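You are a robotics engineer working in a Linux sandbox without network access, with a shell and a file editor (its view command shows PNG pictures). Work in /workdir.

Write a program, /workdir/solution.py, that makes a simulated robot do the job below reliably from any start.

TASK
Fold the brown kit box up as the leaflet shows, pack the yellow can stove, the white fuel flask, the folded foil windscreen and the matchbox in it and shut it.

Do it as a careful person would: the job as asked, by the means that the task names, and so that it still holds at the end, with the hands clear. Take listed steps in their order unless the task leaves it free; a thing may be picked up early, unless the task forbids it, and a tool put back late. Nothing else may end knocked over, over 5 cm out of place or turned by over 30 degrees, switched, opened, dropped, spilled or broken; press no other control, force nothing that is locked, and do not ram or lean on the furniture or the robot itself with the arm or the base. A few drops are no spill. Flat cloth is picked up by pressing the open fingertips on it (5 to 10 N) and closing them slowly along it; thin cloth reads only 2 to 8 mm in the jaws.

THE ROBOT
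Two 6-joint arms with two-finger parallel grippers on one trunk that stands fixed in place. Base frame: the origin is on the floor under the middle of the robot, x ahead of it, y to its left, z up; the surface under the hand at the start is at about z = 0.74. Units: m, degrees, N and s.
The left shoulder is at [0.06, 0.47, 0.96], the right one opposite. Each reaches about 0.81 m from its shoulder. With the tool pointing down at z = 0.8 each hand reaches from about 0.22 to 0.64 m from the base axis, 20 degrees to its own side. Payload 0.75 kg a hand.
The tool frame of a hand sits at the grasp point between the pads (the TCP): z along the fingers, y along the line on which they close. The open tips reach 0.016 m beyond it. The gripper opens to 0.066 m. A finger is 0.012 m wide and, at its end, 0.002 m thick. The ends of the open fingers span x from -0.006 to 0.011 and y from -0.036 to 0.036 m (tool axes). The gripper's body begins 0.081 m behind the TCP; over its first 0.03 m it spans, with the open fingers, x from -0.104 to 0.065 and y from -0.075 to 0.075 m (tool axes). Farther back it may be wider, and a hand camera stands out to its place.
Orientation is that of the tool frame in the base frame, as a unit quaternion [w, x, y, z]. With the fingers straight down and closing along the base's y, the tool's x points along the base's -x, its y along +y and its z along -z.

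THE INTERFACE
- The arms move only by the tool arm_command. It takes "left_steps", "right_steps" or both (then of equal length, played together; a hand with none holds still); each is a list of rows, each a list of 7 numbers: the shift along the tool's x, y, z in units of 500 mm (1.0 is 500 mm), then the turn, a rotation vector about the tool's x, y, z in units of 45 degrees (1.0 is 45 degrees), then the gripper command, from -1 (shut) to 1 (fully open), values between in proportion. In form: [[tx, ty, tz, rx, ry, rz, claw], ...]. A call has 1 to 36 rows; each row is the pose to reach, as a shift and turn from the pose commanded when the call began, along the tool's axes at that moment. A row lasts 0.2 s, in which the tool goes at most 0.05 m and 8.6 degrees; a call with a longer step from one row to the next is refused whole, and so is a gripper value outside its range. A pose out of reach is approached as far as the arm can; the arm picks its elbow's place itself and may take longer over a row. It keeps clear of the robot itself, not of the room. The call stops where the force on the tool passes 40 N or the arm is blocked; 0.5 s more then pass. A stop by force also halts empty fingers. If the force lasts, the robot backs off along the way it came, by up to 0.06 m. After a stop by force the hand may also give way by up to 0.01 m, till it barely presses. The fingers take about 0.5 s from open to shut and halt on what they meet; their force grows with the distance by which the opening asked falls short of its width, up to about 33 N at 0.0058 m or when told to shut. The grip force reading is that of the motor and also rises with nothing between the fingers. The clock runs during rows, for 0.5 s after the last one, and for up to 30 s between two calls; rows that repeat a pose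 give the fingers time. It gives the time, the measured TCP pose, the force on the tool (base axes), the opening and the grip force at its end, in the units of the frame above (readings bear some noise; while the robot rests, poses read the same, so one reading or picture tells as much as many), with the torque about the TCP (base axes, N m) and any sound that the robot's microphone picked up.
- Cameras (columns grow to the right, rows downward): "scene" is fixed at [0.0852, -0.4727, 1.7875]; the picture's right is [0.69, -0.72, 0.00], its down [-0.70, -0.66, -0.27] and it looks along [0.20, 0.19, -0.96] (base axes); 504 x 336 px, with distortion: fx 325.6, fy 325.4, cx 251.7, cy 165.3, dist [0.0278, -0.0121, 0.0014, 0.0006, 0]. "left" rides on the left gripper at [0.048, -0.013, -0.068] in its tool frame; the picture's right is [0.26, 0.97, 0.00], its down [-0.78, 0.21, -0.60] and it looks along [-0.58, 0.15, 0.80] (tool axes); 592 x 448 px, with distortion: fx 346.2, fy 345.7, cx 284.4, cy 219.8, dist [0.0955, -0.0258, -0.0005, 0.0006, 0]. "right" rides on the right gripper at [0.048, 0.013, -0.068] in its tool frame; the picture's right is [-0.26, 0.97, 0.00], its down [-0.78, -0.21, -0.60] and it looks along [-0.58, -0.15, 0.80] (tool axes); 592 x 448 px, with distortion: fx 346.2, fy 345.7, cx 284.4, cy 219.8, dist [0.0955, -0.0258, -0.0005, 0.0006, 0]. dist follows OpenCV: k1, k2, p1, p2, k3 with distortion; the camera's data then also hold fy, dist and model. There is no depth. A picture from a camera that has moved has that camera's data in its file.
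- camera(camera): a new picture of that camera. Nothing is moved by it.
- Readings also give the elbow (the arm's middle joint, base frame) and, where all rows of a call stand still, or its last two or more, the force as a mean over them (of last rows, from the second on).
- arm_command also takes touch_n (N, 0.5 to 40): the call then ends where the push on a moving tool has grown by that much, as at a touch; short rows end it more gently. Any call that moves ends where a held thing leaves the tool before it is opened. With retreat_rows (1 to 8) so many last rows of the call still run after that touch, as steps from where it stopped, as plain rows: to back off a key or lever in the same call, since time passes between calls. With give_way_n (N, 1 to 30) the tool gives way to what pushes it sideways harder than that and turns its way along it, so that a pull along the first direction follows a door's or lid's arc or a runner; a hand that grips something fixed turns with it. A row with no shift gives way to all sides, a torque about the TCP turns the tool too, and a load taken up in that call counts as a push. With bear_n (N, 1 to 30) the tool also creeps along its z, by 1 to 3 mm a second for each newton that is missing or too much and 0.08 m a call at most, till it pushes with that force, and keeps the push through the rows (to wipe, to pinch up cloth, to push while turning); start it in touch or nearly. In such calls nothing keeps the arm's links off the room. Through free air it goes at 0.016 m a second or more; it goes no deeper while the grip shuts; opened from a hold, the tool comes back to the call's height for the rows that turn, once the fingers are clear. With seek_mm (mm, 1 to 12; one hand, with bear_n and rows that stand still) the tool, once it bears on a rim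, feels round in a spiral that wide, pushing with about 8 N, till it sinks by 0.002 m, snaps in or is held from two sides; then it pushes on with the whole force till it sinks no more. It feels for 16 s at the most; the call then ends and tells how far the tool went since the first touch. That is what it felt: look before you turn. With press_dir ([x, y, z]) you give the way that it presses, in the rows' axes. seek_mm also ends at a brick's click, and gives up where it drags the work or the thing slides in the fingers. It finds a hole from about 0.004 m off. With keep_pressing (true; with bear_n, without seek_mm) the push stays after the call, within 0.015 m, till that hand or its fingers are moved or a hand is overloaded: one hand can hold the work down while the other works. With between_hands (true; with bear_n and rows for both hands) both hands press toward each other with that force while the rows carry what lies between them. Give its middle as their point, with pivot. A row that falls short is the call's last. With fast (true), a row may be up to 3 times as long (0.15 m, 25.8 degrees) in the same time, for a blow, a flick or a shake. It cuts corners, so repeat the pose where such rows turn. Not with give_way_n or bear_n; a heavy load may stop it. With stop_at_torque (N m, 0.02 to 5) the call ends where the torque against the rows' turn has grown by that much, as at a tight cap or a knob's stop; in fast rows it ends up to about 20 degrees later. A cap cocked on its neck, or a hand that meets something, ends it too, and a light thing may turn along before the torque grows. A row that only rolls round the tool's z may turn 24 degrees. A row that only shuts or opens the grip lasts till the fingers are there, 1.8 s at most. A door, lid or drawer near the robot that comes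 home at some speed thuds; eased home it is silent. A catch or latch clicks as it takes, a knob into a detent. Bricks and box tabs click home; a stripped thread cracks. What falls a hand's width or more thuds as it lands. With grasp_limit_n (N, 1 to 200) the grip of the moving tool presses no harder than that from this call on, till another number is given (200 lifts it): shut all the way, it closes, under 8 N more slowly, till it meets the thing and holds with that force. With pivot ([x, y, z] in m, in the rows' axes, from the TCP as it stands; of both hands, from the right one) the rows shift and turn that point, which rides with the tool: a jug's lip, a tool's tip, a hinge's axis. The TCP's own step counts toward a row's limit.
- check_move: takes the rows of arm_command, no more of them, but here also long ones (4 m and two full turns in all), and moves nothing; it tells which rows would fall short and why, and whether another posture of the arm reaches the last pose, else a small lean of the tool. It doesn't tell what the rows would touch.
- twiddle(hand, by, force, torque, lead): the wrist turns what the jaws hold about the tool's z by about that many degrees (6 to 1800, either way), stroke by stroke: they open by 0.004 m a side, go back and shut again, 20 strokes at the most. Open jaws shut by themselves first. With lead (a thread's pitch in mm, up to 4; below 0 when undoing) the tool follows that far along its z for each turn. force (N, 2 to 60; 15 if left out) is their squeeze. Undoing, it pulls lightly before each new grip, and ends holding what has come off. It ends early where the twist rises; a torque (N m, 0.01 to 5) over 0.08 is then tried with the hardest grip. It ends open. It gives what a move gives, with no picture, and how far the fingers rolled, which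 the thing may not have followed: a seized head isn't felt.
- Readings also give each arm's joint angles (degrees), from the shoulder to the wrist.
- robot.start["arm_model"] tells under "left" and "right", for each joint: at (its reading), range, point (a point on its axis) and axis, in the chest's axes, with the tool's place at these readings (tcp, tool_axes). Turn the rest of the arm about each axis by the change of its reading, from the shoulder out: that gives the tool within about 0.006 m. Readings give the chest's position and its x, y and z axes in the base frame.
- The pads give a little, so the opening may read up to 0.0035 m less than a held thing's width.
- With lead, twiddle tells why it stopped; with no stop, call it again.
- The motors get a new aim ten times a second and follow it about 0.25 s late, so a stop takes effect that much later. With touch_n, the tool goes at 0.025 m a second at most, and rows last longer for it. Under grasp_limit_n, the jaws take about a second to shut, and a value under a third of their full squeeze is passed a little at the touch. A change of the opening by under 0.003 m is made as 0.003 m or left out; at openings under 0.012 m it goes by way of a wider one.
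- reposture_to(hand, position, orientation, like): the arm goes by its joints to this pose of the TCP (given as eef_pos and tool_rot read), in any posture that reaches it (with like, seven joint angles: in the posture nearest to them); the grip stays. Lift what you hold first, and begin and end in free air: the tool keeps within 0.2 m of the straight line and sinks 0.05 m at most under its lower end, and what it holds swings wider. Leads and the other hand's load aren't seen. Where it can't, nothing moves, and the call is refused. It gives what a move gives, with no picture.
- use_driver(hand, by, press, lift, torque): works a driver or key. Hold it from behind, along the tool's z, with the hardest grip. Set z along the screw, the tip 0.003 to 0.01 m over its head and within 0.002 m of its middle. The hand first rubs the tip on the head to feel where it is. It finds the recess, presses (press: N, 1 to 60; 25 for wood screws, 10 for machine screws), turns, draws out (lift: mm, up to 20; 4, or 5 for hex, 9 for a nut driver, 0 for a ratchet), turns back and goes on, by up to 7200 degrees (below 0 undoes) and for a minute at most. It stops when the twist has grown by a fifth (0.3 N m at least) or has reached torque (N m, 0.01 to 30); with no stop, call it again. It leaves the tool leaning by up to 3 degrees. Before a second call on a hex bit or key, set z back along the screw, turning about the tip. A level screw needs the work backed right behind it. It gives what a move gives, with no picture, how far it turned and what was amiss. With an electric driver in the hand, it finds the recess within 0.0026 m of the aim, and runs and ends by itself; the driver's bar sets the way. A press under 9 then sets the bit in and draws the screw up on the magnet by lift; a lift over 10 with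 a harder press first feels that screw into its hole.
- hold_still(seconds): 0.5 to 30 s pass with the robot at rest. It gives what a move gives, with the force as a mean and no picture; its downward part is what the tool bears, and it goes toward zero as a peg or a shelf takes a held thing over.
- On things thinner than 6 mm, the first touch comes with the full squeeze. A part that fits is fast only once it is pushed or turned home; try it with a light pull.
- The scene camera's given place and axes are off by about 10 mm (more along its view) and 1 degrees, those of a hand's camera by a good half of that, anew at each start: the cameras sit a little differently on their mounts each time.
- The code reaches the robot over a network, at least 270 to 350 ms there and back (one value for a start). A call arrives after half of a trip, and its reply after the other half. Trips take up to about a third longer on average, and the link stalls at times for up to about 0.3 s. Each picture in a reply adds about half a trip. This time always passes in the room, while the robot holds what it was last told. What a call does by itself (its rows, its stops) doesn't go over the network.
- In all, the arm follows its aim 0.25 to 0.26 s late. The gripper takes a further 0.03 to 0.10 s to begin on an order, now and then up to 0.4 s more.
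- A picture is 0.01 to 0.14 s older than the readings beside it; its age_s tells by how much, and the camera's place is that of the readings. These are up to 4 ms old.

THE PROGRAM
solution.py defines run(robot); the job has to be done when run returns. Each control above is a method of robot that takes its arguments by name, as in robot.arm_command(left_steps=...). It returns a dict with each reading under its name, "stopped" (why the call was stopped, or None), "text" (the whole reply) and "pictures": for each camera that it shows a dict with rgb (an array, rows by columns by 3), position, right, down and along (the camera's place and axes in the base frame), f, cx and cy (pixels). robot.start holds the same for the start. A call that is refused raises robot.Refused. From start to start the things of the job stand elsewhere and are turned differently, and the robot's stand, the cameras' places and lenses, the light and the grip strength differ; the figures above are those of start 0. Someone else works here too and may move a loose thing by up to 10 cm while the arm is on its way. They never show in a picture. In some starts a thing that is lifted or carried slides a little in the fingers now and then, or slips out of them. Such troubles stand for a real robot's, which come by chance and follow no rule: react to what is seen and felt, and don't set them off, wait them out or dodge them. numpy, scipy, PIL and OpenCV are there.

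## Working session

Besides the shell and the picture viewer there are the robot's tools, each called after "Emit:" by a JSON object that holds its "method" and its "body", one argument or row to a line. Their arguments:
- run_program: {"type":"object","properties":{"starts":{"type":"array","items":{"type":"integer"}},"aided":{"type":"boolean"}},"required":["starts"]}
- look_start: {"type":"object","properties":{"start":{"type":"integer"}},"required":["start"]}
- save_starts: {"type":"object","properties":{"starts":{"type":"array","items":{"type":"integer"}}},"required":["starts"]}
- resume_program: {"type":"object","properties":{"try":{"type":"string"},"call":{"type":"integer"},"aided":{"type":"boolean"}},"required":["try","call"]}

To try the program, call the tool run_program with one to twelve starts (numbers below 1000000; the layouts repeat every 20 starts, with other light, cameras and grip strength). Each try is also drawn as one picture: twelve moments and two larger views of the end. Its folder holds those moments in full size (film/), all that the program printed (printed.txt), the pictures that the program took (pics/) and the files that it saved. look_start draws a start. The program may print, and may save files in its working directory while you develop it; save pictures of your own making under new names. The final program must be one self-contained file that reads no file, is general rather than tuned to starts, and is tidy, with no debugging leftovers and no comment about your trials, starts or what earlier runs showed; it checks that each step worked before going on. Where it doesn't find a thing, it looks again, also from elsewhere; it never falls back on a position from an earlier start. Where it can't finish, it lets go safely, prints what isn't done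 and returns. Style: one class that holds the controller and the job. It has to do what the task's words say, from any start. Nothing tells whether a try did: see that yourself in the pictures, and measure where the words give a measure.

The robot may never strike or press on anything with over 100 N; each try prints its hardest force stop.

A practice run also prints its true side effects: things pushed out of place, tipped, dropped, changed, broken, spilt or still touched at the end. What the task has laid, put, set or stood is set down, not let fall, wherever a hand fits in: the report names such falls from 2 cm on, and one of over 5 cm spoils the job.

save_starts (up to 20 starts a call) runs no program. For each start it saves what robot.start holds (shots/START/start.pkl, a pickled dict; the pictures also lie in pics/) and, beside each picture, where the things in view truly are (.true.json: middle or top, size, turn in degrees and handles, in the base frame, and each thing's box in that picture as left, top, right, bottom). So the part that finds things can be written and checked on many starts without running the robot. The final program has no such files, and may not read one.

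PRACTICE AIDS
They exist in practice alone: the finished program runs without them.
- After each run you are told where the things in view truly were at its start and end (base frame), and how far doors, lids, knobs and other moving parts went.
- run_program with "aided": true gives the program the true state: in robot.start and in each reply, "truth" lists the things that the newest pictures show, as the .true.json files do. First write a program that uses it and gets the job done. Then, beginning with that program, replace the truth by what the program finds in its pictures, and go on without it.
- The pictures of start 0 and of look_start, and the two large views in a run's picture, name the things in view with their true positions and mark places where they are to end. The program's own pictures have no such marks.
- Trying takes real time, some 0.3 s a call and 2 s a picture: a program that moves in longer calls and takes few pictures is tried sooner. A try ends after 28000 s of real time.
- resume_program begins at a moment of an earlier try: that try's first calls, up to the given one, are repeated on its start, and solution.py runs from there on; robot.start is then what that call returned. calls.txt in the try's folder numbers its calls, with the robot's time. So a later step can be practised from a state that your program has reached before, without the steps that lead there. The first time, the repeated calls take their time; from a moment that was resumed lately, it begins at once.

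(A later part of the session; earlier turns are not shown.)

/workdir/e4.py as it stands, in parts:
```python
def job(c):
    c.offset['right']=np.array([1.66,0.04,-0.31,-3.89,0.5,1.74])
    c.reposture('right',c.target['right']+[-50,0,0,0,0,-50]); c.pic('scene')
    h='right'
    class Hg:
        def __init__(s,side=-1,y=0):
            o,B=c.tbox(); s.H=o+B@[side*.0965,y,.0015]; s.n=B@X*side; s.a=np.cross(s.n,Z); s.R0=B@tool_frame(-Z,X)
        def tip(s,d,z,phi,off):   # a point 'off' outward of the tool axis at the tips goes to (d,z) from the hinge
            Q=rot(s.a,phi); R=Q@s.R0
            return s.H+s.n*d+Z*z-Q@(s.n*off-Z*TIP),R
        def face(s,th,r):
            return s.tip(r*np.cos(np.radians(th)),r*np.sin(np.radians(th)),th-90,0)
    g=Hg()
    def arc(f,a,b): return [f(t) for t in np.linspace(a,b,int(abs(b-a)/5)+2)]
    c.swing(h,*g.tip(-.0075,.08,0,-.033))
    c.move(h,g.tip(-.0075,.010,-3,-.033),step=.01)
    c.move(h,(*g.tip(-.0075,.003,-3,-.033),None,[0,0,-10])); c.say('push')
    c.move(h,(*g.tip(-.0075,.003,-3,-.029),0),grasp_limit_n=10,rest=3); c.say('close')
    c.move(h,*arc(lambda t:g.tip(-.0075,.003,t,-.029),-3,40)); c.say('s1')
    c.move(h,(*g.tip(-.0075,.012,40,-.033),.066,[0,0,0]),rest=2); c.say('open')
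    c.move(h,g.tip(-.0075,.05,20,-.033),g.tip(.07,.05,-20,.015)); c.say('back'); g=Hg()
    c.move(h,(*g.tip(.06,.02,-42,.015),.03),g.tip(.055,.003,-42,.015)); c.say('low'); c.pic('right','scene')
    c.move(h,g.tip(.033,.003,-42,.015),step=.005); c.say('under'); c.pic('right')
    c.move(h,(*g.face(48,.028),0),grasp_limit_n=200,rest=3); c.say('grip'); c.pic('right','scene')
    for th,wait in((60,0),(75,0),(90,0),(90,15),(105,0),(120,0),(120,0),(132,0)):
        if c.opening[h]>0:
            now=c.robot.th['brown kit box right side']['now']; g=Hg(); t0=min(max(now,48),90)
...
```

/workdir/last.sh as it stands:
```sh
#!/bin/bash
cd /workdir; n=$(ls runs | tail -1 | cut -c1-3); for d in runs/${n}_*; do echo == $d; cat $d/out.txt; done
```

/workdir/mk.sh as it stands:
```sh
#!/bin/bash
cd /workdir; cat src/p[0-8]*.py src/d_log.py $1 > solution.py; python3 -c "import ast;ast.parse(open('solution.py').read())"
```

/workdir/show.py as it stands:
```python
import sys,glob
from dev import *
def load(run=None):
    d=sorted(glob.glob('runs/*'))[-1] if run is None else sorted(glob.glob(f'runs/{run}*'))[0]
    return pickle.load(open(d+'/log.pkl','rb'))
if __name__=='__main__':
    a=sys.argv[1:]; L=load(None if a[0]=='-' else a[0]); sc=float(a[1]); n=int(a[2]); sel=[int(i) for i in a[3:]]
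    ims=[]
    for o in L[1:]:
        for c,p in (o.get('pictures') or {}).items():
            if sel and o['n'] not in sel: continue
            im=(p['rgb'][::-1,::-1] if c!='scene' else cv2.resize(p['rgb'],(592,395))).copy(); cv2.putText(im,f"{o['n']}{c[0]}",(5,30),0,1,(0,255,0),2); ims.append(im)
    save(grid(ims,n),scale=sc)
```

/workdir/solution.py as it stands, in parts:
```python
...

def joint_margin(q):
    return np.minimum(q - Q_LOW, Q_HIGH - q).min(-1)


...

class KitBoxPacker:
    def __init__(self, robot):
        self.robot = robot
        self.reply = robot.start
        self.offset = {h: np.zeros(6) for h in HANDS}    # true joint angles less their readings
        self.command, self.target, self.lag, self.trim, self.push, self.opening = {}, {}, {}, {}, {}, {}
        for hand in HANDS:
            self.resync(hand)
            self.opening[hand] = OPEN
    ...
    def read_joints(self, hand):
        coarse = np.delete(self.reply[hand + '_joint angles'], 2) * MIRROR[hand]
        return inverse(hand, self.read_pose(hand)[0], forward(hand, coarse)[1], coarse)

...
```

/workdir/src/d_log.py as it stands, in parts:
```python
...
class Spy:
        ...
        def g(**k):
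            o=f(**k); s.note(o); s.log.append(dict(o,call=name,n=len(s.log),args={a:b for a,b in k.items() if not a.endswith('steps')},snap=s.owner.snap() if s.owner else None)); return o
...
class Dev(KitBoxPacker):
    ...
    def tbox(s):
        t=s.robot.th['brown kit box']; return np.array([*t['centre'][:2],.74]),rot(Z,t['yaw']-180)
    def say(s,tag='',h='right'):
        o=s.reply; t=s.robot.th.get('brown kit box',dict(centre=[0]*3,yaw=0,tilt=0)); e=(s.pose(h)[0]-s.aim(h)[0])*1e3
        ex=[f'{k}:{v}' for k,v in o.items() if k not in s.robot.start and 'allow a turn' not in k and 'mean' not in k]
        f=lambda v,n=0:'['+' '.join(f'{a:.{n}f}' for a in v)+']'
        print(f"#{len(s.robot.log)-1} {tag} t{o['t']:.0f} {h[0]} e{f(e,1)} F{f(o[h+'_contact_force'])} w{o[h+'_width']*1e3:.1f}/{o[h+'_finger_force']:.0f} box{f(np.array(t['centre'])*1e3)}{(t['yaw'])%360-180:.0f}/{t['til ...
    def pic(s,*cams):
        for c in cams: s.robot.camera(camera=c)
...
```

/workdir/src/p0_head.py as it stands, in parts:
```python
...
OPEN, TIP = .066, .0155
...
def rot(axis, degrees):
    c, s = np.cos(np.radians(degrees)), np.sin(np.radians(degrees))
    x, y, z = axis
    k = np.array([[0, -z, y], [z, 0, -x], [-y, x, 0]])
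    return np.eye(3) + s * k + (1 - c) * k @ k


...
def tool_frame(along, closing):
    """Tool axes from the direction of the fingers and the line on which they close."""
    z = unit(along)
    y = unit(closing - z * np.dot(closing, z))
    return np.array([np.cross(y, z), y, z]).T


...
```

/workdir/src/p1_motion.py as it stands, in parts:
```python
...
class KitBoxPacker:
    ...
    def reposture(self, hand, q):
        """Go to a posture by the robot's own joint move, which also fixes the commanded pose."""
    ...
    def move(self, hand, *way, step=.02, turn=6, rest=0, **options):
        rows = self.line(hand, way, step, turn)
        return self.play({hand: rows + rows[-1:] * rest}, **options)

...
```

Emit:
{"method": "run_program", "body": {
  "starts": [17],
  "aided": true
}}

```text
start 17: the program crashed; ended at 18 s after 8 calls; force stops 0; side effects: none; picture: runs/009_start17/film.png
truly, at the start (base frame, m): brown kit box middle [0.409, -0.329, 0.741], turned -179.0 degrees; yellow can stove middle [0.402, -0.044, 0.772], turned 110.0 degrees; brown kit box inside top [0.409, -0.331, 0.743], turned -179.0 degrees; white fuel flask middle [0.473, 0.025, 0.761], turned 110.0 degrees; folded foil windscreen middle [0.553, 0.054, 0.758], turned 110.0 degrees; matchbox middle [0.373, 0.036, 0.757], turned -160.0 degrees; brown kit box front wall middle [0.407, -0.206, 0.741], turned to -0.0 degrees (shut 90.0, open 0.0); brown kit box wall top middle [0.406, -0.176, 0.741], turned to -0.0 degrees (shut 90.0, open 0.0); brown kit box right side middle [0.286, -0.331, 0.741], turned to 0.0 degrees (shut 90.0, open 0.0); brown kit box inner wall middle [0.405, -0.146, 0.741], turned to -0.0 degrees (shut 90.0, open 0.0);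 brown kit box right front ear middle [0.284, -0.209, 0.741], turned to -0.0 degrees (shut 90.0, open 0.0); brown kit box left side middle [0.532, -0.326, 0.741], turned to 0.0 degrees (shut 90.0, open 0.0); brown kit box left front ear middle [0.53, -0.204, 0.741], turned to -0.0 degrees (shut 90.0, open 0.0); brown kit box back wall middle [0.412, -0.452, 0.741], turned to -0.0 degrees (shut 90.0, open 0.0); brown kit box right back ear middle [0.289, -0.454, 0.741], turned to 0.0 degrees (shut 90.0, open 0.0); brown kit box left back ear middle [0.535, -0.449, 0.741], turned to 0.0 degrees (shut 90.0, open 0.0)
truly, at the end (base frame, m): brown kit box middle [0.412, -0.328, 0.742], turned -179.0 degrees; yellow can stove middle [0.402, -0.044, 0.772], turned 110.0 degrees; white fuel flask middle [0.473, 0.025, 0.761], turned 110.0 degrees; folded foil windscreen middle [0.553, 0.054, 0.758], turned 110.0 degrees; matchbox middle [0.373, 0.036, 0.757], turned -160.0 degrees; brown kit box right side middle [0.29, -0.33, 0.75], turned to 17.7 degrees (shut 90.0, open 0.0); brown kit box right back ear middle [0.292, -0.453, 0.75], turned to 0.0 degrees (shut 90.0, open 0.0); brown kit box right front ear middle [0.288, -0.208, 0.75], turned to 0.0 degrees (shut 90.0, open 0.0); brown kit box back wall middle [0.414, -0.452, 0.741], turned to -0.0 degrees (shut 90.0, open 0.0); brown kit box front wall middle [0.41, -0.205, 0.742], turned to 0.0 degrees (shut 90.0, open 0.0); brown kit box wall top middle [0.409, -0.175, 0.742], turned to -0.0 degrees (shut 90.0, open 0.0); brown kit box inner wall middle [0.408, -0.146, 0.742], turned to -0.0 degrees (shut 90.0, open 0.0); brown kit box left side middle [0.535, -0.326, 0.741], turned to -0.0 degrees (shut 90.0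, open 0.0); brown kit box right lid wing middle [0.303, -0.575, 0.742], turned to 0.0 degrees (shut 90.0, open 0.0); brown kit box left back ear middle [0.537, -0.449, 0.742], turned to 0.0 degrees (shut 90.0, open 0.0); brown kit box left front ear middle [0.533, -0.204, 0.742], turned to 0.0 degrees (shut 90.0, open 0.0)
truly, parts that move: brown kit box front wall turns from 90 (shut) to 0 (open) degrees: -0 at the start, -0 to -0 on the way, 0 at the end; brown kit box wall top turns from 90 (shut) to 0 (open) degrees: -0 at the start, -0 to -0 on the way, -0 at the end; brown kit box right side turns from 90 (shut) to 0 (open) degrees: 0 at the start, 0 to 44.8 on the way, 17.7 at the end; brown kit box inner wall turns from 90 (shut) to 0 (open) degrees: -0 at the start, -0 to -0 on the way, -0 at the end; brown kit box right front ear turns from 90 (shut) to 0 (open) degrees: -0 at the start, -0 to -0 on the way, 0 at the end; brown kit box left side turns from 90 (shut) to 0 (open) degrees: 0 at the start, 0 to 0 on the way, -0 at the end; brown kit box left front ear turns from 90 (shut) to 0 (open) degrees: -0 at the start, -0 to -0 on the way, 0 at the end; brown kit box back wall turns from 90 (shut) to 0 (open) degrees: -0 at the start, -0 to -0 on the way, -0 at the end
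Traceback (most recent call last):
  File "solution.py", line 264, in run
    try: job(c)
         ~~~^^^
  File "solution.py", line 286, in job
    c.move(h,g.tip(-.0075,.05,20,-.033),g.tip(.07,.05,-20,.015)); c.say('back'); g=Hg()
    ~~~~~~^^^^^^^^^^^^^^^^^^^^^^^^^^^^^^^^^^^^^^^^^^^^^^^^^^^^^^
  File "solution.py", line 214, in move
    return self.play({hand: rows + rows[-1:] * rest}, **options)
           ~~~~~~~~~^^^^^^^^^^^^^^^^^^^^^^^^^^^^^^^^^^^^^^^^^^^^
  File "solution.py", line 175, in play
    raise Trouble(f'a move is beyond the reach of the {hand} arm')
<run_path>.Trouble: a move is beyond the reach of the right arm
```

```bash
cd /workdir && ./last.sh; python3 show.py - .6 4
```

```text
== runs/009_start17
#5 push t11 r e[-4.0 -2.9 0.3] F[-2 -3 28] w66.0/0 box[409 -329 741]1/0  
#6 close t13 r e[-3.9 -2.6 0.3] F[-14 -7 29] w55.2/7 box[409 -329 741]1/0  
#7 s1 t16 r e[-2.6 -2.8 -0.3] F[-11 -5 24] w52.4/8 box[409 -328 741]1/0 SR=45 
#8 open t18 r e[-2.5 -1.1 -2.5] F[6 2 -6] w66.0/0 box[412 -328 742]1/0 SR=18 
```

```bash
cd /workdir && python3 - <<'E'
s=open('e4.py').read()
s=s.replace("    c.move(h,*arc(lambda t:g.tip(-.0075,.003,t,-.029),-3,40)); c.say('s1')","    c.move(h,*arc(lambda t:g.tip(-.0075,.003,t,-.029),-3,20)); g.H=g.H+[.10,0,0]; c.move(h,g.tip(-.0075,.003,20,-.029)); c.say('drag')\n    c.move(h,*arc(lambda t:g.tip(-.0075,.003,t,-.029),20,40)); c.say('s1')")
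open('e4.py','w').write(s)
import pickle
for i in range(20):
    import json,glob
    T={}
    for f in glob.glob(f'shots/{i}/pics/*.true.json'):
        d=json.load(open(f)); d=d if isinstance(d,list) else d.get('things',d)
        for t in d: T[t['name']]=t
    b=T.get('brown kit box'); k=T.get('kit goods board')
    print(i,b and ([round(x,3) for x in b['centre'][:2]],round((b['yaw'])%360-180)),k and ([round(x,3) for x in k['centre'][:2]],round(k['yaw'])))
E
./mk.sh e4.py
```

```text
0 ([0.336, -0.356], -14) ([0.397, 0.021], 30)
1 ([0.358, -0.316], -16) ([0.418, 0.116], 33)
2 ([0.389, -0.325], -10) ([0.46, 0.099], 134)
3 ([0.414, -0.344], 14) ([0.457, 0.049], 120)
4 ([0.421, -0.424], -1) ([0.468, 0.044], -179)
5 ([0.48, -0.262], 29) ([0.501, 0.122], 124)
6 ([0.315, -0.181], 6) ([0.422, 0.172], 160)
7 ([0.358, -0.228], 15) None
8 ([0.401, -0.428], 1) ([0.343, 0.037], 1)
9 ([0.448, -0.284], -1) ([0.52, 0.142], -50)
10 ([0.434, -0.306], -3) ([0.45, 0.076], 131)
11 ([0.322, -0.282], -21) ([0.439, 0.156], 118)
12 ([0.474, -0.259], -23) ([0.506, 0.059], -105)
13 ([0.455, -0.21], 25) ([0.473, 0.141], -88)
14 ([0.323, -0.178], 19) ([0.438, 0.16], 81)
15 ([0.414, -0.28], -14) ([0.415, 0.134], 24)
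16 ([0.39, -0.326], -32) ([0.424, 0.09], -5)
17 ([0.409, -0.329], 1) None
18 ([0.455, -0.363], 2) ([0.441, -0.009], 120)
19 ([0.327, -0.15], -18) ([0.444, 0.249], -109)
```

Emit:
{"method": "run_program", "body": {
  "starts": [17],
  "aided": true
}}

```text
start 17: the program crashed; ended at 25 s after 11 calls; force stops 0; side effects: none; picture: runs/010_start17/film.png
truly, at the start (base frame, m): brown kit box middle [0.409, -0.329, 0.741], turned -179.0 degrees; yellow can stove middle [0.402, -0.044, 0.772], turned 110.0 degrees; brown kit box inside top [0.409, -0.331, 0.743], turned -179.0 degrees; white fuel flask middle [0.473, 0.025, 0.761], turned 110.0 degrees; folded foil windscreen middle [0.553, 0.054, 0.758], turned 110.0 degrees; matchbox middle [0.373, 0.036, 0.757], turned -160.0 degrees; brown kit box front wall middle [0.407, -0.206, 0.741], turned to -0.0 degrees (shut 90.0, open 0.0); brown kit box wall top middle [0.406, -0.176, 0.741], turned to -0.0 degrees (shut 90.0, open 0.0); brown kit box right side middle [0.286, -0.331, 0.741], turned to 0.0 degrees (shut 90.0, open 0.0); brown kit box inner wall middle [0.405, -0.146, 0.741], turned to -0.0 degrees (shut 90.0, open 0.0); brown kit box right front ear middle [0.284, -0.209, 0.741], turned to -0.0 degrees (shut 90.0, open 0.0); brown kit box left side middle [0.532, -0.326, 0.741], turned to 0.0 degrees (shut 90.0, open 0.0); brown kit box left front ear middle [0.53, -0.204, 0.741], turned to -0.0 degrees (shut 90.0, open 0.0); brown kit box back wall middle [0.412, -0.452, 0.741], turned to -0.0 degrees (shut 90.0, open 0.0); brown kit box right back ear middle [0.289, -0.454, 0.741], turned to 0.0 degrees (shut 90.0, open 0.0); brown kit box left back ear middle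 [0.535, -0.449, 0.741], turned to 0.0 degrees (shut 90.0, open 0.0)
truly, at the end (base frame, m): brown kit box middle [0.487, -0.327, 0.742], turned 178.0 degrees; yellow can stove middle [0.402, -0.044, 0.772], turned 110.0 degrees; brown kit box inside top [0.487, -0.328, 0.743], turned 178.0 degrees; white fuel flask middle [0.473, 0.025, 0.761], turned 110.0 degrees; folded foil windscreen middle [0.553, 0.054, 0.758], turned 110.0 degrees; matchbox middle [0.373, 0.036, 0.757], turned -160.0 degrees; brown kit box right side middle [0.364, -0.322, 0.744], turned to 6.4 degrees (shut 90.0, open 0.0); brown kit box right back ear middle [0.36, -0.445, 0.744], turned to 0.0 degrees (shut 90.0, open 0.0); brown kit box right front ear middle [0.368, -0.2, 0.744], turned to 0.0 degrees (shut 90.0, open 0.0); brown kit box back wall middle [0.483, -0.45, 0.742], turned to 0.0 degrees (shut 90.0, open 0.0); brown kit box front wall middle [0.491, -0.203, 0.742], turned to 0.1 degrees (shut 90.0, open 0.0); brown kit box wall top middle [0.492, -0.174, 0.742], turned to 0.0 degrees (shut 90.0, open 0.0); brown kit box right lid wing middle [0.366, -0.567, 0.742], turned to 0.0 degrees (shut 90.0, open 0.0); brown kit box inner wall middle [0.493, -0.144, 0.742], turned to 0.0 degrees (shut 90.0, open 0.0); brown kit box left side middle [0.61, -0.331, 0.742], turned to 0.1 degrees (shut 90.0, open 0.0); brown kit box lid middle [0.479, -0.568, 0.742], turned to -0.0 degrees (shut 90.0, open 0.0)
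truly, parts that move: brown kit box front wall turns from 90 (shut) to 0 (open) degrees: -0 at the start, -0 to 0.1 on the way, 0.1 at the end; brown kit box wall top turns from 90 (shut) to 0 (open) degrees: -0 at the start, -0 to -0 on the way, 0 at the end; brown kit box right side turns from 90 (shut) to 0 (open) degrees: 0 at the start, 0 to 24 on the way, 6.4 at the end; brown kit box inner wall turns from 90 (shut) to 0 (open) degrees: -0 at the start, -0 to -0 on the way, 0 at the end; brown kit box right front ear turns from 90 (shut) to 0 (open) degrees: -0 at the start, -0 to -0 on the way, 0 at the end; brown kit box left side turns from 90 (shut) to 0 (open) degrees: 0 at the start, 0 to 0.1 on the way, 0.1 at the end; brown kit box left front ear turns from 90 (shut) to 0 (open) degrees: -0 at the start, -0 to 0.6 on the way, 0.6 at the end; brown kit box back wall turns from 90 (shut) to 0 (open) degrees: -0 at the start, -0 to -0 on the way, 0 at the end
Traceback (most recent call last):
  File "solution.py", line 264, in run
    try: job(c)
         ~~~^^^
  File "solution.py", line 288, in job
    c.move(h,(*g.tip(.06,.02,-42,.015),.03),g.tip(.055,.003,-42,.015)); c.say('low'); c.pic('right','scene')
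    ~~~~~~^^^^^^^^^^^^^^^^^^^^^^^^^^^^^^^^^^^^^^^^^^^^^^^^^^^^^^^^^^^^
  File "solution.py", line 214, in move
    return self.play({hand: rows + rows[-1:] * rest}, **options)
           ~~~~~~~~~^^^^^^^^^^^^^^^^^^^^^^^^^^^^^^^^^^^^^^^^^^^^
  File "solution.py", line 175, in play
    raise Trouble(f'a move is beyond the reach of the {hand} arm')
<run_path>.Trouble: a move is beyond the reach of the right arm
```

```bash
cd /workdir && ./last.sh; python3 show.py - .6 4
```

```text
== runs/010_start17
#5 push t11 r e[-3.8 -2.7 0.3] F[-2 -3 28] w66.0/0 box[409 -329 741]1/0  
#6 close t13 r e[-3.9 -2.4 0.3] F[-10 -5 28] w54.5/9 box[409 -329 741]1/0  
#8 drag t17 r e[-5.9 2.4 -4.6] F[-11 -2 11] w23.2/0 box[477 -328 741]-2/0 SR=6 
#9 s1 t20 r e[0.3 -2.8 -11.6] F[-8 -2 3] w0.0/26 box[476 -329 742]-2/0 SR=6 
#10 open t21 r e[-3.3 -0.3 -4.6] F[11 3 -6] w66.0/0 box[487 -327 742]-2/0 SR=6 
#11 back t24 r e[-1.5 -1.5 -2.1] F[7 2 -4] w66.0/0 box[487 -327 742]-2/0 SR=6 
```

```bash
cd /workdir && python3 - <<'E'
s=open('e4.py').read()
s=s.replace("    c.move(h,*arc(lambda t:g.tip(-.0075,.003,t,-.029),-3,20)); g.H=g.H+[.10,0,0]; c.move(h,g.tip(-.0075,.003,20,-.029)); c.say('drag')\n    c.move(h,*arc(lambda t:g.tip(-.0075,.003,t,-.029),20,40)); c.say('s1')","    c.move(h,*arc(lambda t:g.tip(-.0075,.003,t,-.029),-3,40)); c.say('s1')")
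s=s.replace("[1.66,0.04,-0.31,-3.89,0.5,1.74]","[-.63,-.25,-.04,1.13,.16,-1.5]")
open('e4.py','w').write(s)
E
cat > sim.py <<'E'
"""Dry run: kinematics only. python3 sim.py START  (uses solution.py)"""
import sys,pickle,json,glob,numpy as np,os
ns={}; exec(open('solution.py').read(),ns)
class R:
    class Refused(Exception): pass
    def __init__(s,n):
        s.start=pickle.load(open(f'shots/{n}/start.pkl','rb')); T={}
        for f in glob.glob(f'shots/{n}/pics/*.true.json'):
            d=json.load(open(f)); d=d if isinstance(d,list) else d.get('things',d)
            for t in d: T[t['name']]=t
        s.start['truth']=list(T.values())
    def __getattr__(s,k): return lambda **a: dict(s.start,stopped=None)
os.makedirs('/tmp/sim',exist_ok=True); r=R(int(sys.argv[1])); os.chdir('/tmp/sim')
D=ns['Dev']; 
D.read_joints=lambda s,h: s.target[h] if h in s.target else ns['KitBoxPacker'].read_joints(s,h)
def repo(s,h,q): s.target[h]=q; s.command[h]=ns['forward'](h,q)
D.reposture=repo
def play(s,rows,**o):
    for h,own in rows.items():
        Q=np.array([s.target[h]]+[q for q,_,_ in own]); m=ns['joint_margin'](Q).min(); j=np.abs(np.diff(Q,axis=0)).max()
        if m<0 or j>25: print('line',sys._getframe(2).f_lineno,h,'margin %.0f jump %.0f'%(m,j),Q[-1].round())
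        s.target[h]=own[-1][0]; s.opening[h]=own[-1][1]; s.push[h]=own[-1][2]
D.play=play
ns['run'](r); print('dry run done')
E
./mk.sh e4.py; python3 sim.py 12
```

```text
line 286 right margin -24 jump 11 [ 56.  21. 117. -31.  42. 192.]
line 287 right margin -64 jump 10 [ 65.  33. 119. -65.  48. 232.]
line 288 right margin -64 jump 1 [ 62.  33. 118. -67.  47. 231.]
line 289 right margin -63 jump 2 [ 61.  32. 118. -67.  47. 229.]
line 295 right margin -61 jump 7 [ 55.  28. 117. -52.  39. 210.]
line 298 right margin -55 jump 7 [ 59.  30. 118. -62.  44. 223.]
line 299 right margin -61 jump 6 [ 61.  32. 118. -67.  47. 229.]
line 293 right margin -61 jump 0 [ 61.  32. 118. -67.  47. 229.]
line 293 right margin -61 jump 0 [ 61.  32. 118. -67.  47. 229.]
line 295 right margin -61 jump 10 [ 46.  27. 113. -24.  37. 178.]
line 298 right margin -29 jump 10 [ 51.  27. 116. -41.  37. 197.]
line 299 right margin -61 jump 12 [ 61.  32. 118. -67.  47. 229.]
line 293 right margin -61 jump 0 [ 61.  32. 118. -67.  47. 229.]
line 293 right margin -61 jump 0 [ 61.  32. 118. -67.  47. 229.]
line 295 right margin -61 jump 10 [ 38.  29. 106.  -1.  45. 152.]
line 299 right margin -51 jump 11 [ 58.  29. 118. -59.  42. 219.]
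line 293 right margin -61 jump 6 [ 61.  32. 118. -67.  47. 229.]
line 293 right margin -61 jump 0 [ 61.  32. 118. -67.  47. 229.]
line 295 right margin -61 jump 10 [ 38.  29. 106.  -1.  45. 152.]
line 299 right margin -51 jump 11 [ 58.  29. 118. -59.  42. 219.]
line 293 right margin -61 jump 6 [ 61.  32. 118. -67.  47. 229.]
line 293 right margin -61 jump 0 [ 61.  32. 118. -67.  47. 229.]
line 295 right margin -61 jump 10 [ 31.  35.  97.  13.  58. 136.]
line 299 right margin -21 jump 11 [ 49.  26. 115. -34.  37. 189.]
line 293 right margin -61 jump 12 [ 61.  32. 118. -67.  47. 229.]
line 293 right margin -61 jump 0 [ 61.  32. 118. -67.  47. 229.]
line 295 right margin -61 jump 10 [ 25.  43.  86.  22.  73. 128.]
line 293 right margin -61 jump 11 [ 61.  32. 118. -67.  47. 229.]
line 293 right margin -61 jump 0 [ 61.  32. 118. -67.  47. 229.]
line 295 right margin -61 jump 10 [ 25.  43.  86.  22.  73. 128.]
line 293 right margin -61 jump 11 [ 61.  32. 118. -67.  47. 229.]
line 293 right margin -61 jump 0 [ 61.  32. 118. -67.  47. 229.]
line 295 right margin -61 jump 11 [ 22.  51.  77.  27.  86. 125.]
dry run done
```

```bash
cd /workdir && sed -i 's/s.R0=B@tool_frame(-Z,X)/s.R0=B@tool_frame(-Z,-X)/' e4.py && ./mk.sh e4.py; python3 sim.py 12
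```

```text
dry run done
```

Emit:
{"method": "run_program", "body": {
  "starts": [12],
  "aided": true
}}

```text
start 12: the program ran to its end; ended at 151 s after 62 calls; force stops 0; side effects: none; picture: runs/011_start12/film.png
truly, at the start (base frame, m): brown kit box middle [0.474, -0.259, 0.741], turned 157.0 degrees; yellow can stove middle [0.599, 0.075, 0.772], turned -105.0 degrees; brown kit box inside top [0.473, -0.261, 0.743], turned 157.0 degrees; white fuel flask middle [0.501, 0.06, 0.761], turned -105.0 degrees; folded foil windscreen middle [0.419, 0.083, 0.758], turned -105.0 degrees; matchbox middle [0.576, -0.007, 0.757], turned -15.0 degrees; brown kit box right side middle [0.36, -0.212, 0.741], turned to 0.0 degrees (shut 90.0, open 0.0); brown kit box back wall middle [0.426, -0.373, 0.741], turned to -0.0 degrees (shut 90.0, open 0.0); brown kit box right back ear middle [0.313, -0.325, 0.741], turned to 0.0 degrees (shut 90.0, open 0.0); brown kit box front wall middle [0.521, -0.146, 0.741], turned to -0.0 degrees (shut 90.0, open 0.0); brown kit box right front ear middle [0.408, -0.099, 0.741], turned to -0.0 degrees (shut 90.0, open 0.0); kit goods board middle [0.506, 0.059, 0.75], turned -105.0 degrees; brown kit box wall top middle [0.533, -0.118, 0.741], turned to -0.0 degrees (shut 90.0, open 0.0); brown kit box left side middle [0.587, -0.307, 0.741], turned to 0.0 degrees (shut 90.0, open 0.0); brown kit box inner wall middle [0.544, -0.091, 0.741], turned to -0.0 degrees (shut 90.0, open 0.0); brown kit box left back ear middle [0.539, -0.42, 0.741], turned to 0.0 degrees (shut 90.0, open 0.0)
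truly, at the end (base frame, m): brown kit box middle [0.536, -0.269, 0.742], turned 158.0 degrees; yellow can stove middle [0.599, 0.075, 0.772], turned -105.0 degrees; brown kit box inside top [0.536, -0.271, 0.743], turned 158.0 degrees; white fuel flask middle [0.501, 0.06, 0.761], turned -105.0 degrees; folded foil windscreen middle [0.419, 0.083, 0.758], turned -105.0 degrees; matchbox middle [0.576, -0.007, 0.757], turned -15.0 degrees; brown kit box right side middle [0.439, -0.231, 0.767], turned to 71.8 degrees (shut 90.0, open 0.0); brown kit box right back ear middle [0.394, -0.345, 0.767], turned to -0.0 degrees (shut 90.0, open 0.0); brown kit box right front ear middle [0.484, -0.117, 0.767], turned to -0.0 degrees (shut 90.0, open 0.0); brown kit box back wall middle [0.491, -0.384, 0.741], turned to -0.0 degrees (shut 90.0, open 0.0); brown kit box front wall middle [0.582, -0.155, 0.742], turned to 0.2 degrees (shut 90.0, open 0.0); brown kit box wall top middle [0.593, -0.127, 0.742], turned to -0.1 degrees (shut 90.0, open 0.0); brown kit box inner wall middle [0.603, -0.099, 0.742], turned to -0.0 degrees (shut 90.0, open 0.0); brown kit box left side middle [0.651, -0.314, 0.742], turned to 0.5 degrees (shut 90.0, open 0.0); brown kit box right lid wing middle [0.341, -0.456, 0.742], turned to 0.3 degrees (shut 90.0, open 0.0); brown kit box left back ear middle [0.606, -0.428, 0.742], turned to 0.2 degrees (shut 90.0, open 0.0)
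truly, parts that move: brown kit box right side turns from 90 (shut) to 0 (open) degrees: 0 at the start, 0 to 130.8 on the way, 71.8 at the end; brown kit box back wall turns from 90 (shut) to 0 (open) degrees: -0 at the start, -0.4 to -0 on the way, -0 at the end; brown kit box right back ear turns from 90 (shut) to 0 (open) degrees: 0 at the start, 0 to 0 on the way, -0 at the end; brown kit box front wall turns from 90 (shut) to 0 (open) degrees: -0 at the start, -0 to 0.3 on the way, 0.2 at the end; brown kit box right front ear turns from 90 (shut) to 0 (open) degrees: -0 at the start, -0 to -0 on the way, -0 at the end; brown kit box wall top turns from 90 (shut) to 0 (open) degrees: -0 at the start, -0.1 to -0 on the way, -0.1 at the end; brown kit box left side turns from 90 (shut) to 0 (open) degrees: 0 at the start, 0 to 1 on the way, 0.5 at the end; brown kit box inner wall turns from 90 (shut) to 0 (open) degrees: -0 at the start, -0 to -0 on the way, -0 at the end
```

```bash
cd /workdir && ./last.sh; python3 show.py - .6 4
```

```text
== runs/011_start12
#5 push t10 r e[-2.1 -2.2 0.7] F[-1 -3 26] w66.0/0 box[474 -259 741]-23/0  
#6 close t12 r e[-3.9 -0.8 0.3] F[-11 -8 22] w54.0/10 box[474 -259 741]-23/0  
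#7 s1 t15 r e[2.8 -3.3 -9.5] F[-3 -1 5] w23.1/0 box[472 -259 741]-23/0 SR=11 
#8 open t17 r e[-4.1 1.5 -5.8] F[6 3 -5] w66.0/0 box[479 -260 742]-23/0 SR=11 
#9 back t20 r e[-1.0 -2.7 -4.7] F[2 4 -0] w66.0/0 box[479 -260 742]-23/0 SR=11 
#10 low t22 r e[-2.7 1.2 0.8] F[-8 -6 11] w33.3/0 box[479 -260 742]-23/0 SR=11 
#13 under t25 r e[-6.9 8.6 -0.5] F[-8 -2 9] w30.3/0 box[479 -260 742]-23/0 SR=11 
#15 grip t28 r e[0.1 2.9 0.5] F[2 5 -4] w5.1/26 box[492 -268 741]-24/0 SR=30 
#18 fold60 t31 r e[0.9 3.7 2.7] F[-5 -1 2] w6.0/26 box[495 -268 741]-24/0 SR=38 
#20 rel t34 r e[-1.3 -2.1 -1.6] F[1 2 3] w45.0/0 box[492 -272 742]-23/0 SR=17 
#22 regrip t37 r e[0.8 -3.2 1.8] F[2 2 -3] w4.2/26 box[503 -277 741]-24/0 SR=35 SL=1 
#23 fold75 t39 r e[4.3 0.8 7.8] F[-8 -6 8] w4.8/26 box[509 -273 741]-24/0 SR=59 SL=1 
#25 rel t43 r e[-2.2 -0.9 -2.7] F[1 1 3] w44.7/0 box[510 -275 742]-24/0 SR=28 SL=1 
#27 regrip t46 r e[1.2 -0.3 0.1] F[-4 -4 7] w3.0/26 box[513 -278 741]-24/0 SR=40 SL=1 
#28 fold90 t49 r e[4.3 -0.7 5.2] F[-7 -6 13] w2.1/26 box[515 -276 741]-24/0 SR=87 SL=1 
#30 rel t53 r e[-2.1 -1.9 -3.2] F[2 0 3] w44.7/0 box[518 -279 742]-25/0 SR=44 SL=1 
#32 regrip t57 r e[1.2 -1.8 -0.8] F[-2 -4 4] w2.1/27 box[518 -279 741]-25/0 SR=45 
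#33 fold90 t60 r e[0.3 0.2 1.3] F[-9 -5 6] w2.1/26 box[519 -277 741]-25/0 SR=88 
#34 held t76 r e[1.0 0.5 1.4] F[-4 -2 8] w2.1/26 box[519 -277 741]-25/0 SR=89 
#36 rel t80 r e[-1.4 -2.8 -2.1] F[1 -1 4] w45.0/0 box[520 -278 742]-25/0 SR=51 
#38 regrip t83 r e[0.3 -3.8 -1.5] F[2 -0 4] w2.1/26 box[520 -278 741]-25/0 SR=48 
#39 fold105 t87 r e[0.9 -0.6 1.2] F[-9 -4 7] w2.1/27 box[522 -275 741]-25/0 SR=104 
#41 rel t91 r e[-0.9 -2.1 -5.8] F[6 5 -5] w44.7/0 box[524 -277 742]-24/0 SR=56 
#43 regrip t94 r e[-0.5 -4.3 -3.3] F[0 -2 4] w2.1/26 box[521 -276 741]-24/0 SR=53 
#44 fold120 t98 r e[-1.0 1.2 -0.7] F[-12 -4 4] w2.1/26 box[526 -271 742]-24/0 SR=119 
#46 rel t102 r e[-0.5 -1.7 -5.8] F[8 4 -4] w44.7/0 box[528 -274 742]-23/0 SR=63 
#48 regrip t106 r e[-0.1 -4.5 -3.9] F[1 1 5] w2.1/26 box[526 -273 741]-23/0 SR=62 
#49 fold120 t110 r e[-1.1 1.3 -1.0] F[-11 -5 4] w2.1/26 box[530 -268 742]-23/0 SR=119 
#51 rel t114 r e[-0.3 -1.3 -4.7] F[9 4 -4] w45.0/0 box[532 -272 742]-22/0 SR=66 
#53 regrip t117 r e[-1.2 -3.0 -2.9] F[3 1 0] w2.1/26 box[528 -271 742]-22/0 SR=66 
#54 fold132 t121 r e[-0.2 1.5 0.3] F[-13 -4 5] w2.1/26 box[535 -266 741]-22/0 SR=131 
#56 rel t125 r e[-3.9 -1.5 -7.2] F[10 5 -5] w44.7/0 box[536 -269 742]-22/0 SR=72 
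#62 end t149 r e[3.5 0.1 0.2] F[2 0 -2] w65.7/0 box[536 -269 742]-22/0 SR=72 
```

```bash
cd /workdir
cat > e5.py <<'E'
def job(c):
    c.offset['right']=np.array([-.63,-.25,-.04,1.13,.16,-1.5]); h='right'; c.opening[h]=.045; c.pic('scene','right')
    class Hg:
        def __init__(s,side=-1,y=0):
            o,B=c.tbox(); s.H=o+B@[side*.0965,y,.0015]; s.n=B@X*side; s.a=np.cross(s.n,Z); s.R0=B@tool_frame(-Z,-X)
        def tip(s,d,z,phi,off):   # a point 'off' outward of the tool axis at the tips goes to (d,z) from the hinge
            Q=rot(s.a,phi); R=Q@s.R0
            return s.H+s.n*d+Z*z-Q@(s.n*off-Z*TIP),R
        def face(s,th,r):
            return s.tip(r*np.cos(np.radians(th)),r*np.sin(np.radians(th)),th-90,0)
    def arc(f,a,b): return [f(t) for t in np.linspace(a,b,int(abs(b-a)/5)+2)]
    for th,wait in((120,15),(120,30),(120,60),(120,120),(120,240),(120,0)):
        now=c.robot.th['brown kit box right side']['now']; g=Hg(); t0=min(max(now,48),110)
        c.move(h,g.face(t0,.028)); c.move(h,(None,None,0),rest=3); c.say('regrip')
        c.move(h,*arc(lambda t:g.face(t,.026),t0,th),rest=1); c.say(f'fold{th}')
        while wait>0: c.reply=c.robot.hold_still(seconds=min(wait,30)); wait-=30
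        c.say('held')
        t1=th-25
        c.move(h,*arc(lambda t:g.face(t,.028),th,t1))
        c.move(h,(*g.face(t1,.028),.06),rest=3); c.say('rel')
    c.move(h,(*g.face(90,.12),.066))
    for i in range(4): c.reply=c.robot.hold_still(seconds=30); c.say('end')
    c.pic('right','scene')
E
./mk.sh e5.py
```

```text
(no output)
```

Emit:
{"method": "resume_program", "body": {
  "try": "011_start12",
  "call": 51,
  "aided": true
}}

```text
start 12: the program ran to its end; ended at 799 s after 55 calls; force stops 0; side effects: none; picture: runs/012_start12/film.png
truly, at the start (base frame, m): brown kit box middle [0.474, -0.259, 0.741], turned 157.0 degrees; yellow can stove middle [0.599, 0.075, 0.772], turned -105.0 degrees; brown kit box inside top [0.473, -0.261, 0.743], turned 157.0 degrees; white fuel flask middle [0.501, 0.06, 0.761], turned -105.0 degrees; folded foil windscreen middle [0.419, 0.083, 0.758], turned -105.0 degrees; matchbox middle [0.576, -0.007, 0.757], turned -15.0 degrees; brown kit box right side middle [0.36, -0.212, 0.741], turned to 0.0 degrees (shut 90.0, open 0.0); brown kit box back wall middle [0.426, -0.373, 0.741], turned to -0.0 degrees (shut 90.0, open 0.0); brown kit box right back ear middle [0.313, -0.325, 0.741], turned to 0.0 degrees (shut 90.0, open 0.0); brown kit box front wall middle [0.521, -0.146, 0.741], turned to -0.0 degrees (shut 90.0, open 0.0); brown kit box right front ear middle [0.408, -0.099, 0.741], turned to -0.0 degrees (shut 90.0, open 0.0); kit goods board middle [0.506, 0.059, 0.75], turned -105.0 degrees; brown kit box wall top middle [0.533, -0.118, 0.741], turned to -0.0 degrees (shut 90.0, open 0.0); brown kit box left side middle [0.587, -0.307, 0.741], turned to 0.0 degrees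 (shut 90.0, open 0.0); brown kit box inner wall middle [0.544, -0.091, 0.741], turned to -0.0 degrees (shut 90.0, open 0.0); brown kit box left back ear middle [0.539, -0.42, 0.741], turned to 0.0 degrees (shut 90.0, open 0.0)
truly, at the end (base frame, m): brown kit box middle [0.527, -0.264, 0.742], turned 154.0 degrees; yellow can stove middle [0.599, 0.076, 0.772], turned -105.0 degrees; brown kit box inside top [0.526, -0.265, 0.743], turned 154.0 degrees; white fuel flask middle [0.501, 0.061, 0.761], turned -105.0 degrees; folded foil windscreen middle [0.419, 0.083, 0.758], turned -105.0 degrees; matchbox middle [0.577, -0.006, 0.757], turned -15.0 degrees; brown kit box right side middle [0.431, -0.218, 0.766], turned to 69.1 degrees (shut 90.0, open 0.0); brown kit box right front ear middle [0.485, -0.107, 0.766], turned to -0.0 degrees (shut 90.0, open 0.0); brown kit box right back ear middle [0.378, -0.328, 0.766], turned to -0.0 degrees (shut 90.0, open 0.0); brown kit box front wall middle [0.58, -0.153, 0.742], turned to 0.3 degrees (shut 90.0, open 0.0); brown kit box back wall middle [0.473, -0.375, 0.741], turned to -0.0 degrees (shut 90.0, open 0.0); brown kit box wall top middle [0.593, -0.126, 0.742], turned to -0.0 degrees (shut 90.0, open 0.0); brown kit box inner wall middle [0.606, -0.1, 0.742], turned to -0.0 degrees (shut 90.0, open 0.0); brown kit box left side middle [0.637, -0.318, 0.742], turned to 0.6 degrees (shut 90.0, open 0.0); brown kit box left front ear middle [0.691, -0.207, 0.742], turned to 0.2 degrees (shut 90.0, open 0.0); brown kit box right lid wing middle [0.318, -0.435, 0.742], turned to 0.3 degrees (shut 90.0, open 0.0)
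truly, parts that move: brown kit box right side turns from 90 (shut) to 0 (open) degrees: 0 at the start, 0 to 118.8 on the way, 69.1 at the end; brown kit box back wall turns from 90 (shut) to 0 (open) degrees: -0 at the start, -0.4 to 0.2 on the way, -0 at the end; brown kit box right back ear turns from 90 (shut) to 0 (open) degrees: 0 at the start, 0 to 0 on the way, -0 at the end; brown kit box front wall turns from 90 (shut) to 0 (open) degrees: -0 at the start, -0 to 0.5 on the way, 0.3 at the end; brown kit box right front ear turns from 90 (shut) to 0 (open) degrees: -0 at the start, -0 to -0 on the way, -0 at the end; brown kit box wall top turns from 90 (shut) to 0 (open) degrees: -0 at the start, -0.1 to -0 on the way, -0 at the end; brown kit box left side turns from 90 (shut) to 0 (open) degrees: 0 at the start, 0 to 1 on the way, 0.6 at the end; brown kit box inner wall turns from 90 (shut) to 0 (open) degrees: -0 at the start, -0 to -0 on the way, -0 at the end
```

```bash
cd /workdir && ./last.sh; python3 show.py 011 .6 4
```

```text
== runs/012_start12
#4 regrip t118 r e[0.1 2.4 8.3] F[5 4 0] w1.8/26 box[532 -273 742]-23/0 SR=65 
#5 fold120 t122 r e[3.9 3.8 13.4] F[-11 -4 3] w2.1/26 box[532 -268 743]-22/1 SR=116 
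#6 held t138 r e[4.7 3.8 13.3] F[-6 -2 2] w2.1/26 box[533 -268 743]-22/1 SR=116 
#8 rel t143 r e[1.2 4.4 9.2] F[-2 -1 1] w60.0/0 box[532 -270 742]-23/0 SR=68 
#10 regrip t147 r e[2.4 3.0 9.1] F[4 4 -1] w2.1/26 box[534 -271 742]-23/0 SR=67 
#11 fold120 t151 r e[2.6 4.0 12.8] F[-11 -4 2] w2.1/26 box[530 -267 743]-23/1 SR=116 
#12 held t182 r e[3.9 4.5 11.8] F[-2 -0 2] w2.1/26 box[531 -267 742]-23/0 SR=117 
#14 rel t187 r e[1.1 4.4 8.3] F[0 1 -0] w59.7/0 box[530 -270 742]-23/0 SR=68 
#16 regrip t191 r e[0.7 2.7 8.9] F[6 6 -1] w1.8/26 box[531 -270 742]-24/0 SR=67 
#17 fold120 t194 r e[3.2 3.6 11.5] F[-11 -5 3] w2.1/26 box[529 -266 742]-23/0 SR=117 
#19 held t256 r e[3.8 3.8 11.1] F[-1 -0 4] w1.8/27 box[529 -265 741]-23/0 SR=118 
#21 rel t262 r e[2.3 6.0 9.3] F[2 2 1] w60.0/0 box[530 -266 742]-24/0 SR=69 
#23 regrip t266 r e[1.2 1.7 8.3] F[3 2 -1] w1.8/26 box[530 -269 742]-24/0 SR=68 
#24 fold120 t269 r e[2.1 5.0 11.4] F[-11 -5 2] w2.1/26 box[528 -262 742]-24/0 SR=117 
#28 held t393 r e[3.4 5.2 10.3] F[-0 0 2] w2.1/26 box[529 -262 741]-24/0 SR=118 
#30 rel t399 r e[1.0 4.7 8.5] F[1 0 -0] w60.3/0 box[529 -265 742]-24/0 SR=69 
#32 regrip t403 r e[0.4 2.2 8.0] F[4 2 -0] w1.8/26 box[529 -267 742]-25/0 SR=68 
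#33 fold120 t406 r e[2.5 3.1 12.2] F[-12 -4 2] w2.1/26 box[528 -262 742]-24/1 SR=116 
#41 held t653 r e[3.5 3.3 10.1] F[-0 -0 0] w2.1/27 box[529 -262 742]-24/0 SR=117 
#43 rel t659 r e[1.2 4.3 8.1] F[1 1 0] w60.0/0 box[528 -263 742]-25/0 SR=69 
#45 regrip t663 r e[0.2 1.6 7.8] F[2 -0 0] w1.8/26 box[527 -266 742]-26/0 SR=68 
#46 fold120 t666 r e[3.5 2.0 12.5] F[-11 -5 2] w2.1/26 box[527 -262 743]-25/1 SR=116 
#46 held t666 r e[3.5 2.0 12.5] F[-11 -5 2] w2.1/26 box[527 -262 743]-25/1 SR=116 
#48 rel t672 r e[1.1 3.0 8.0] F[-2 -2 0] w60.3/0 box[527 -264 742]-26/0 SR=69 
#50 end t705 r e[1.4 5.9 14.0] F[2 0 -1] w66.0/0 box[527 -264 742]-26/0 SR=69 
#51 end t736 r e[1.5 6.7 16.2] F[1 -0 -1] w66.0/0 box[527 -264 742]-26/0 SR=69 
#52 end t767 r e[1.3 6.8 16.7] F[-0 0 -0] w66.0/0 box[527 -264 742]-26/0 SR=69 
#53 end t798 r e[1.3 6.9 17.1] F[1 0 0] w66.0/0 box[527 -264 742]-26/0 SR=69 
```

View /workdir/v/a.png

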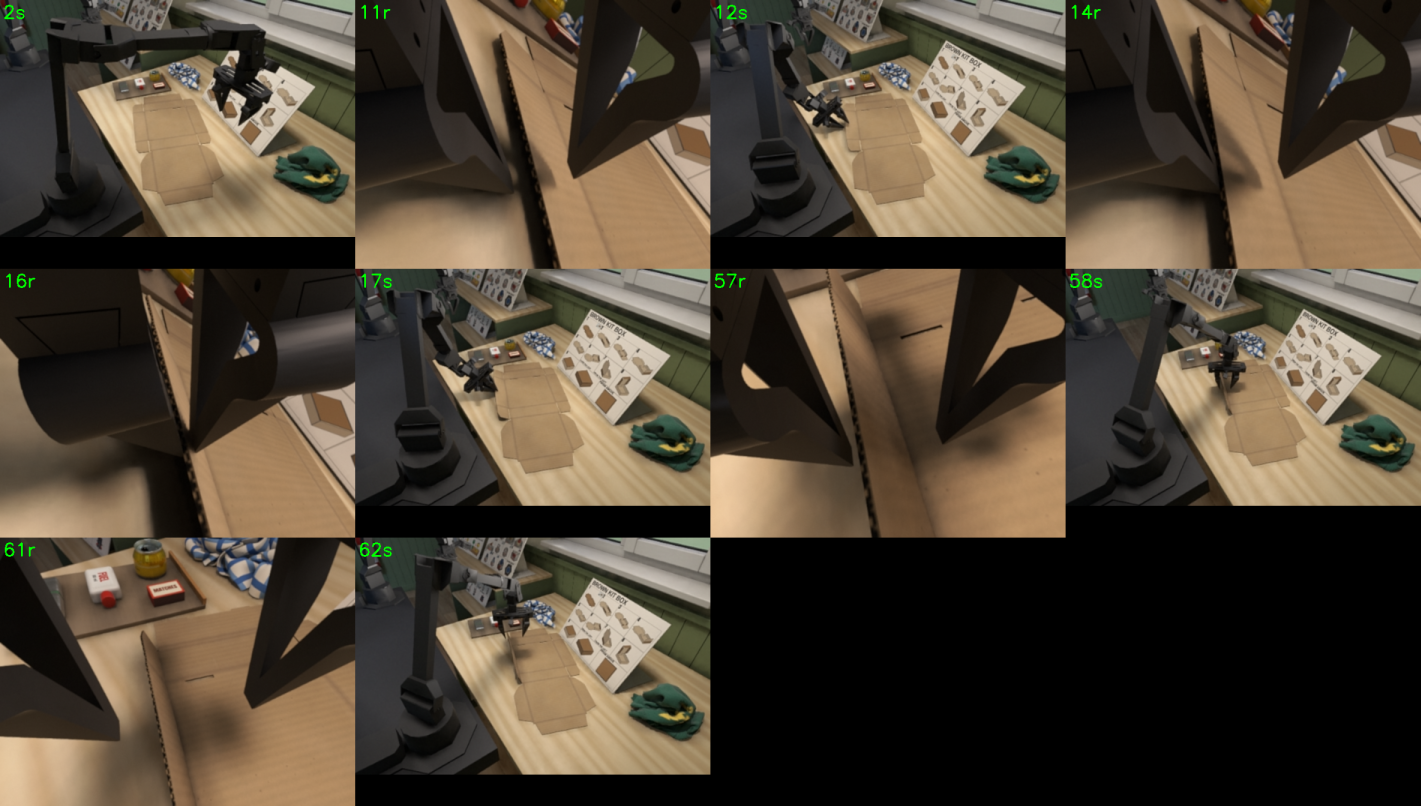

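```bash
cd /workdir
cat > x_hg.py <<'E'
class Hg:
    """hinge helper: H point, n outward, a axis"""
    def __init__(s,c,H,n,flip=1):
        o,B=c.tbox(); s.H=o+B@np.array(H); s.n=B@np.array(n,float); s.a=np.cross(s.n,Z); s.R0=tool_frame(-Z,flip*s.n)
    def tip(s,d,z,phi,off):   # the point 'off' outward of the tool axis at the tips goes to (d,z) from the hinge
        Q=rot(s.a,phi); R=Q@s.R0
        return s.H+s.n*d+Z*z-Q@(s.n*off-Z*TIP),R
    def pol(s,th,r,phi,off): return s.tip(r*np.cos(np.radians(th)),r*np.sin(np.radians(th)),phi,off)
    def face(s,th,r): return s.pol(th,r,th-90,0)
def arc(f,a,b): return [f(t) for t in np.linspace(a,b,int(abs(b-a)/5)+2)]
OFF={17:([1.66,.04,-.31,-3.89,.5,1.74],[-.28,1.23,-1.24,1.26,1.06,.57]),6:([-.93,-.26,-.09,1.64,1.38,-1.55],[.07,.25,.12,-.29,-1.56,.28]),12:([-.63,-.25,-.04,1.13,.16,-1.5],[-.73,.72,-.21,1.32,-1.22,-1.5])}
def known(c,n): c.offset['right'],c.offset['left']=map(np.array,OFF[n])
E
sed -i 's#src/d_log.py \$1#src/d_log.py x_hg.py $1#' mk.sh
cat > e6.py <<'E'
def job(c):
    known(c,12); h='right'; c.reposture(h,c.target[h]+[0,-2,0,0,0,0]); c.pic('scene','right')
    G=lambda y=0:Hg(c,[-.0965,y,.0015],-X)
    g=G()
    c.move(h,g.tip(.035,.07,0,.033),g.tip(.03,.042,0,.033),rest=1); c.say('ready')
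    for th in range(80,181,10):
        c.move(h,g.pol(th,.042,0,.035),rest=1); c.say(f'push{th}')
    c.reply=c.robot.hold_still(seconds=10); c.say('held'); c.pic('right')
    c.move(h,*arc(lambda t:g.pol(t,.042,0,.035),170,100),g.tip(.025,.042,0,.033),g.tip(.025,.10,0,.033)); c.say('rel'); c.pic('right','scene')
E
./mk.sh e6.py
```

```text
(no output)
```

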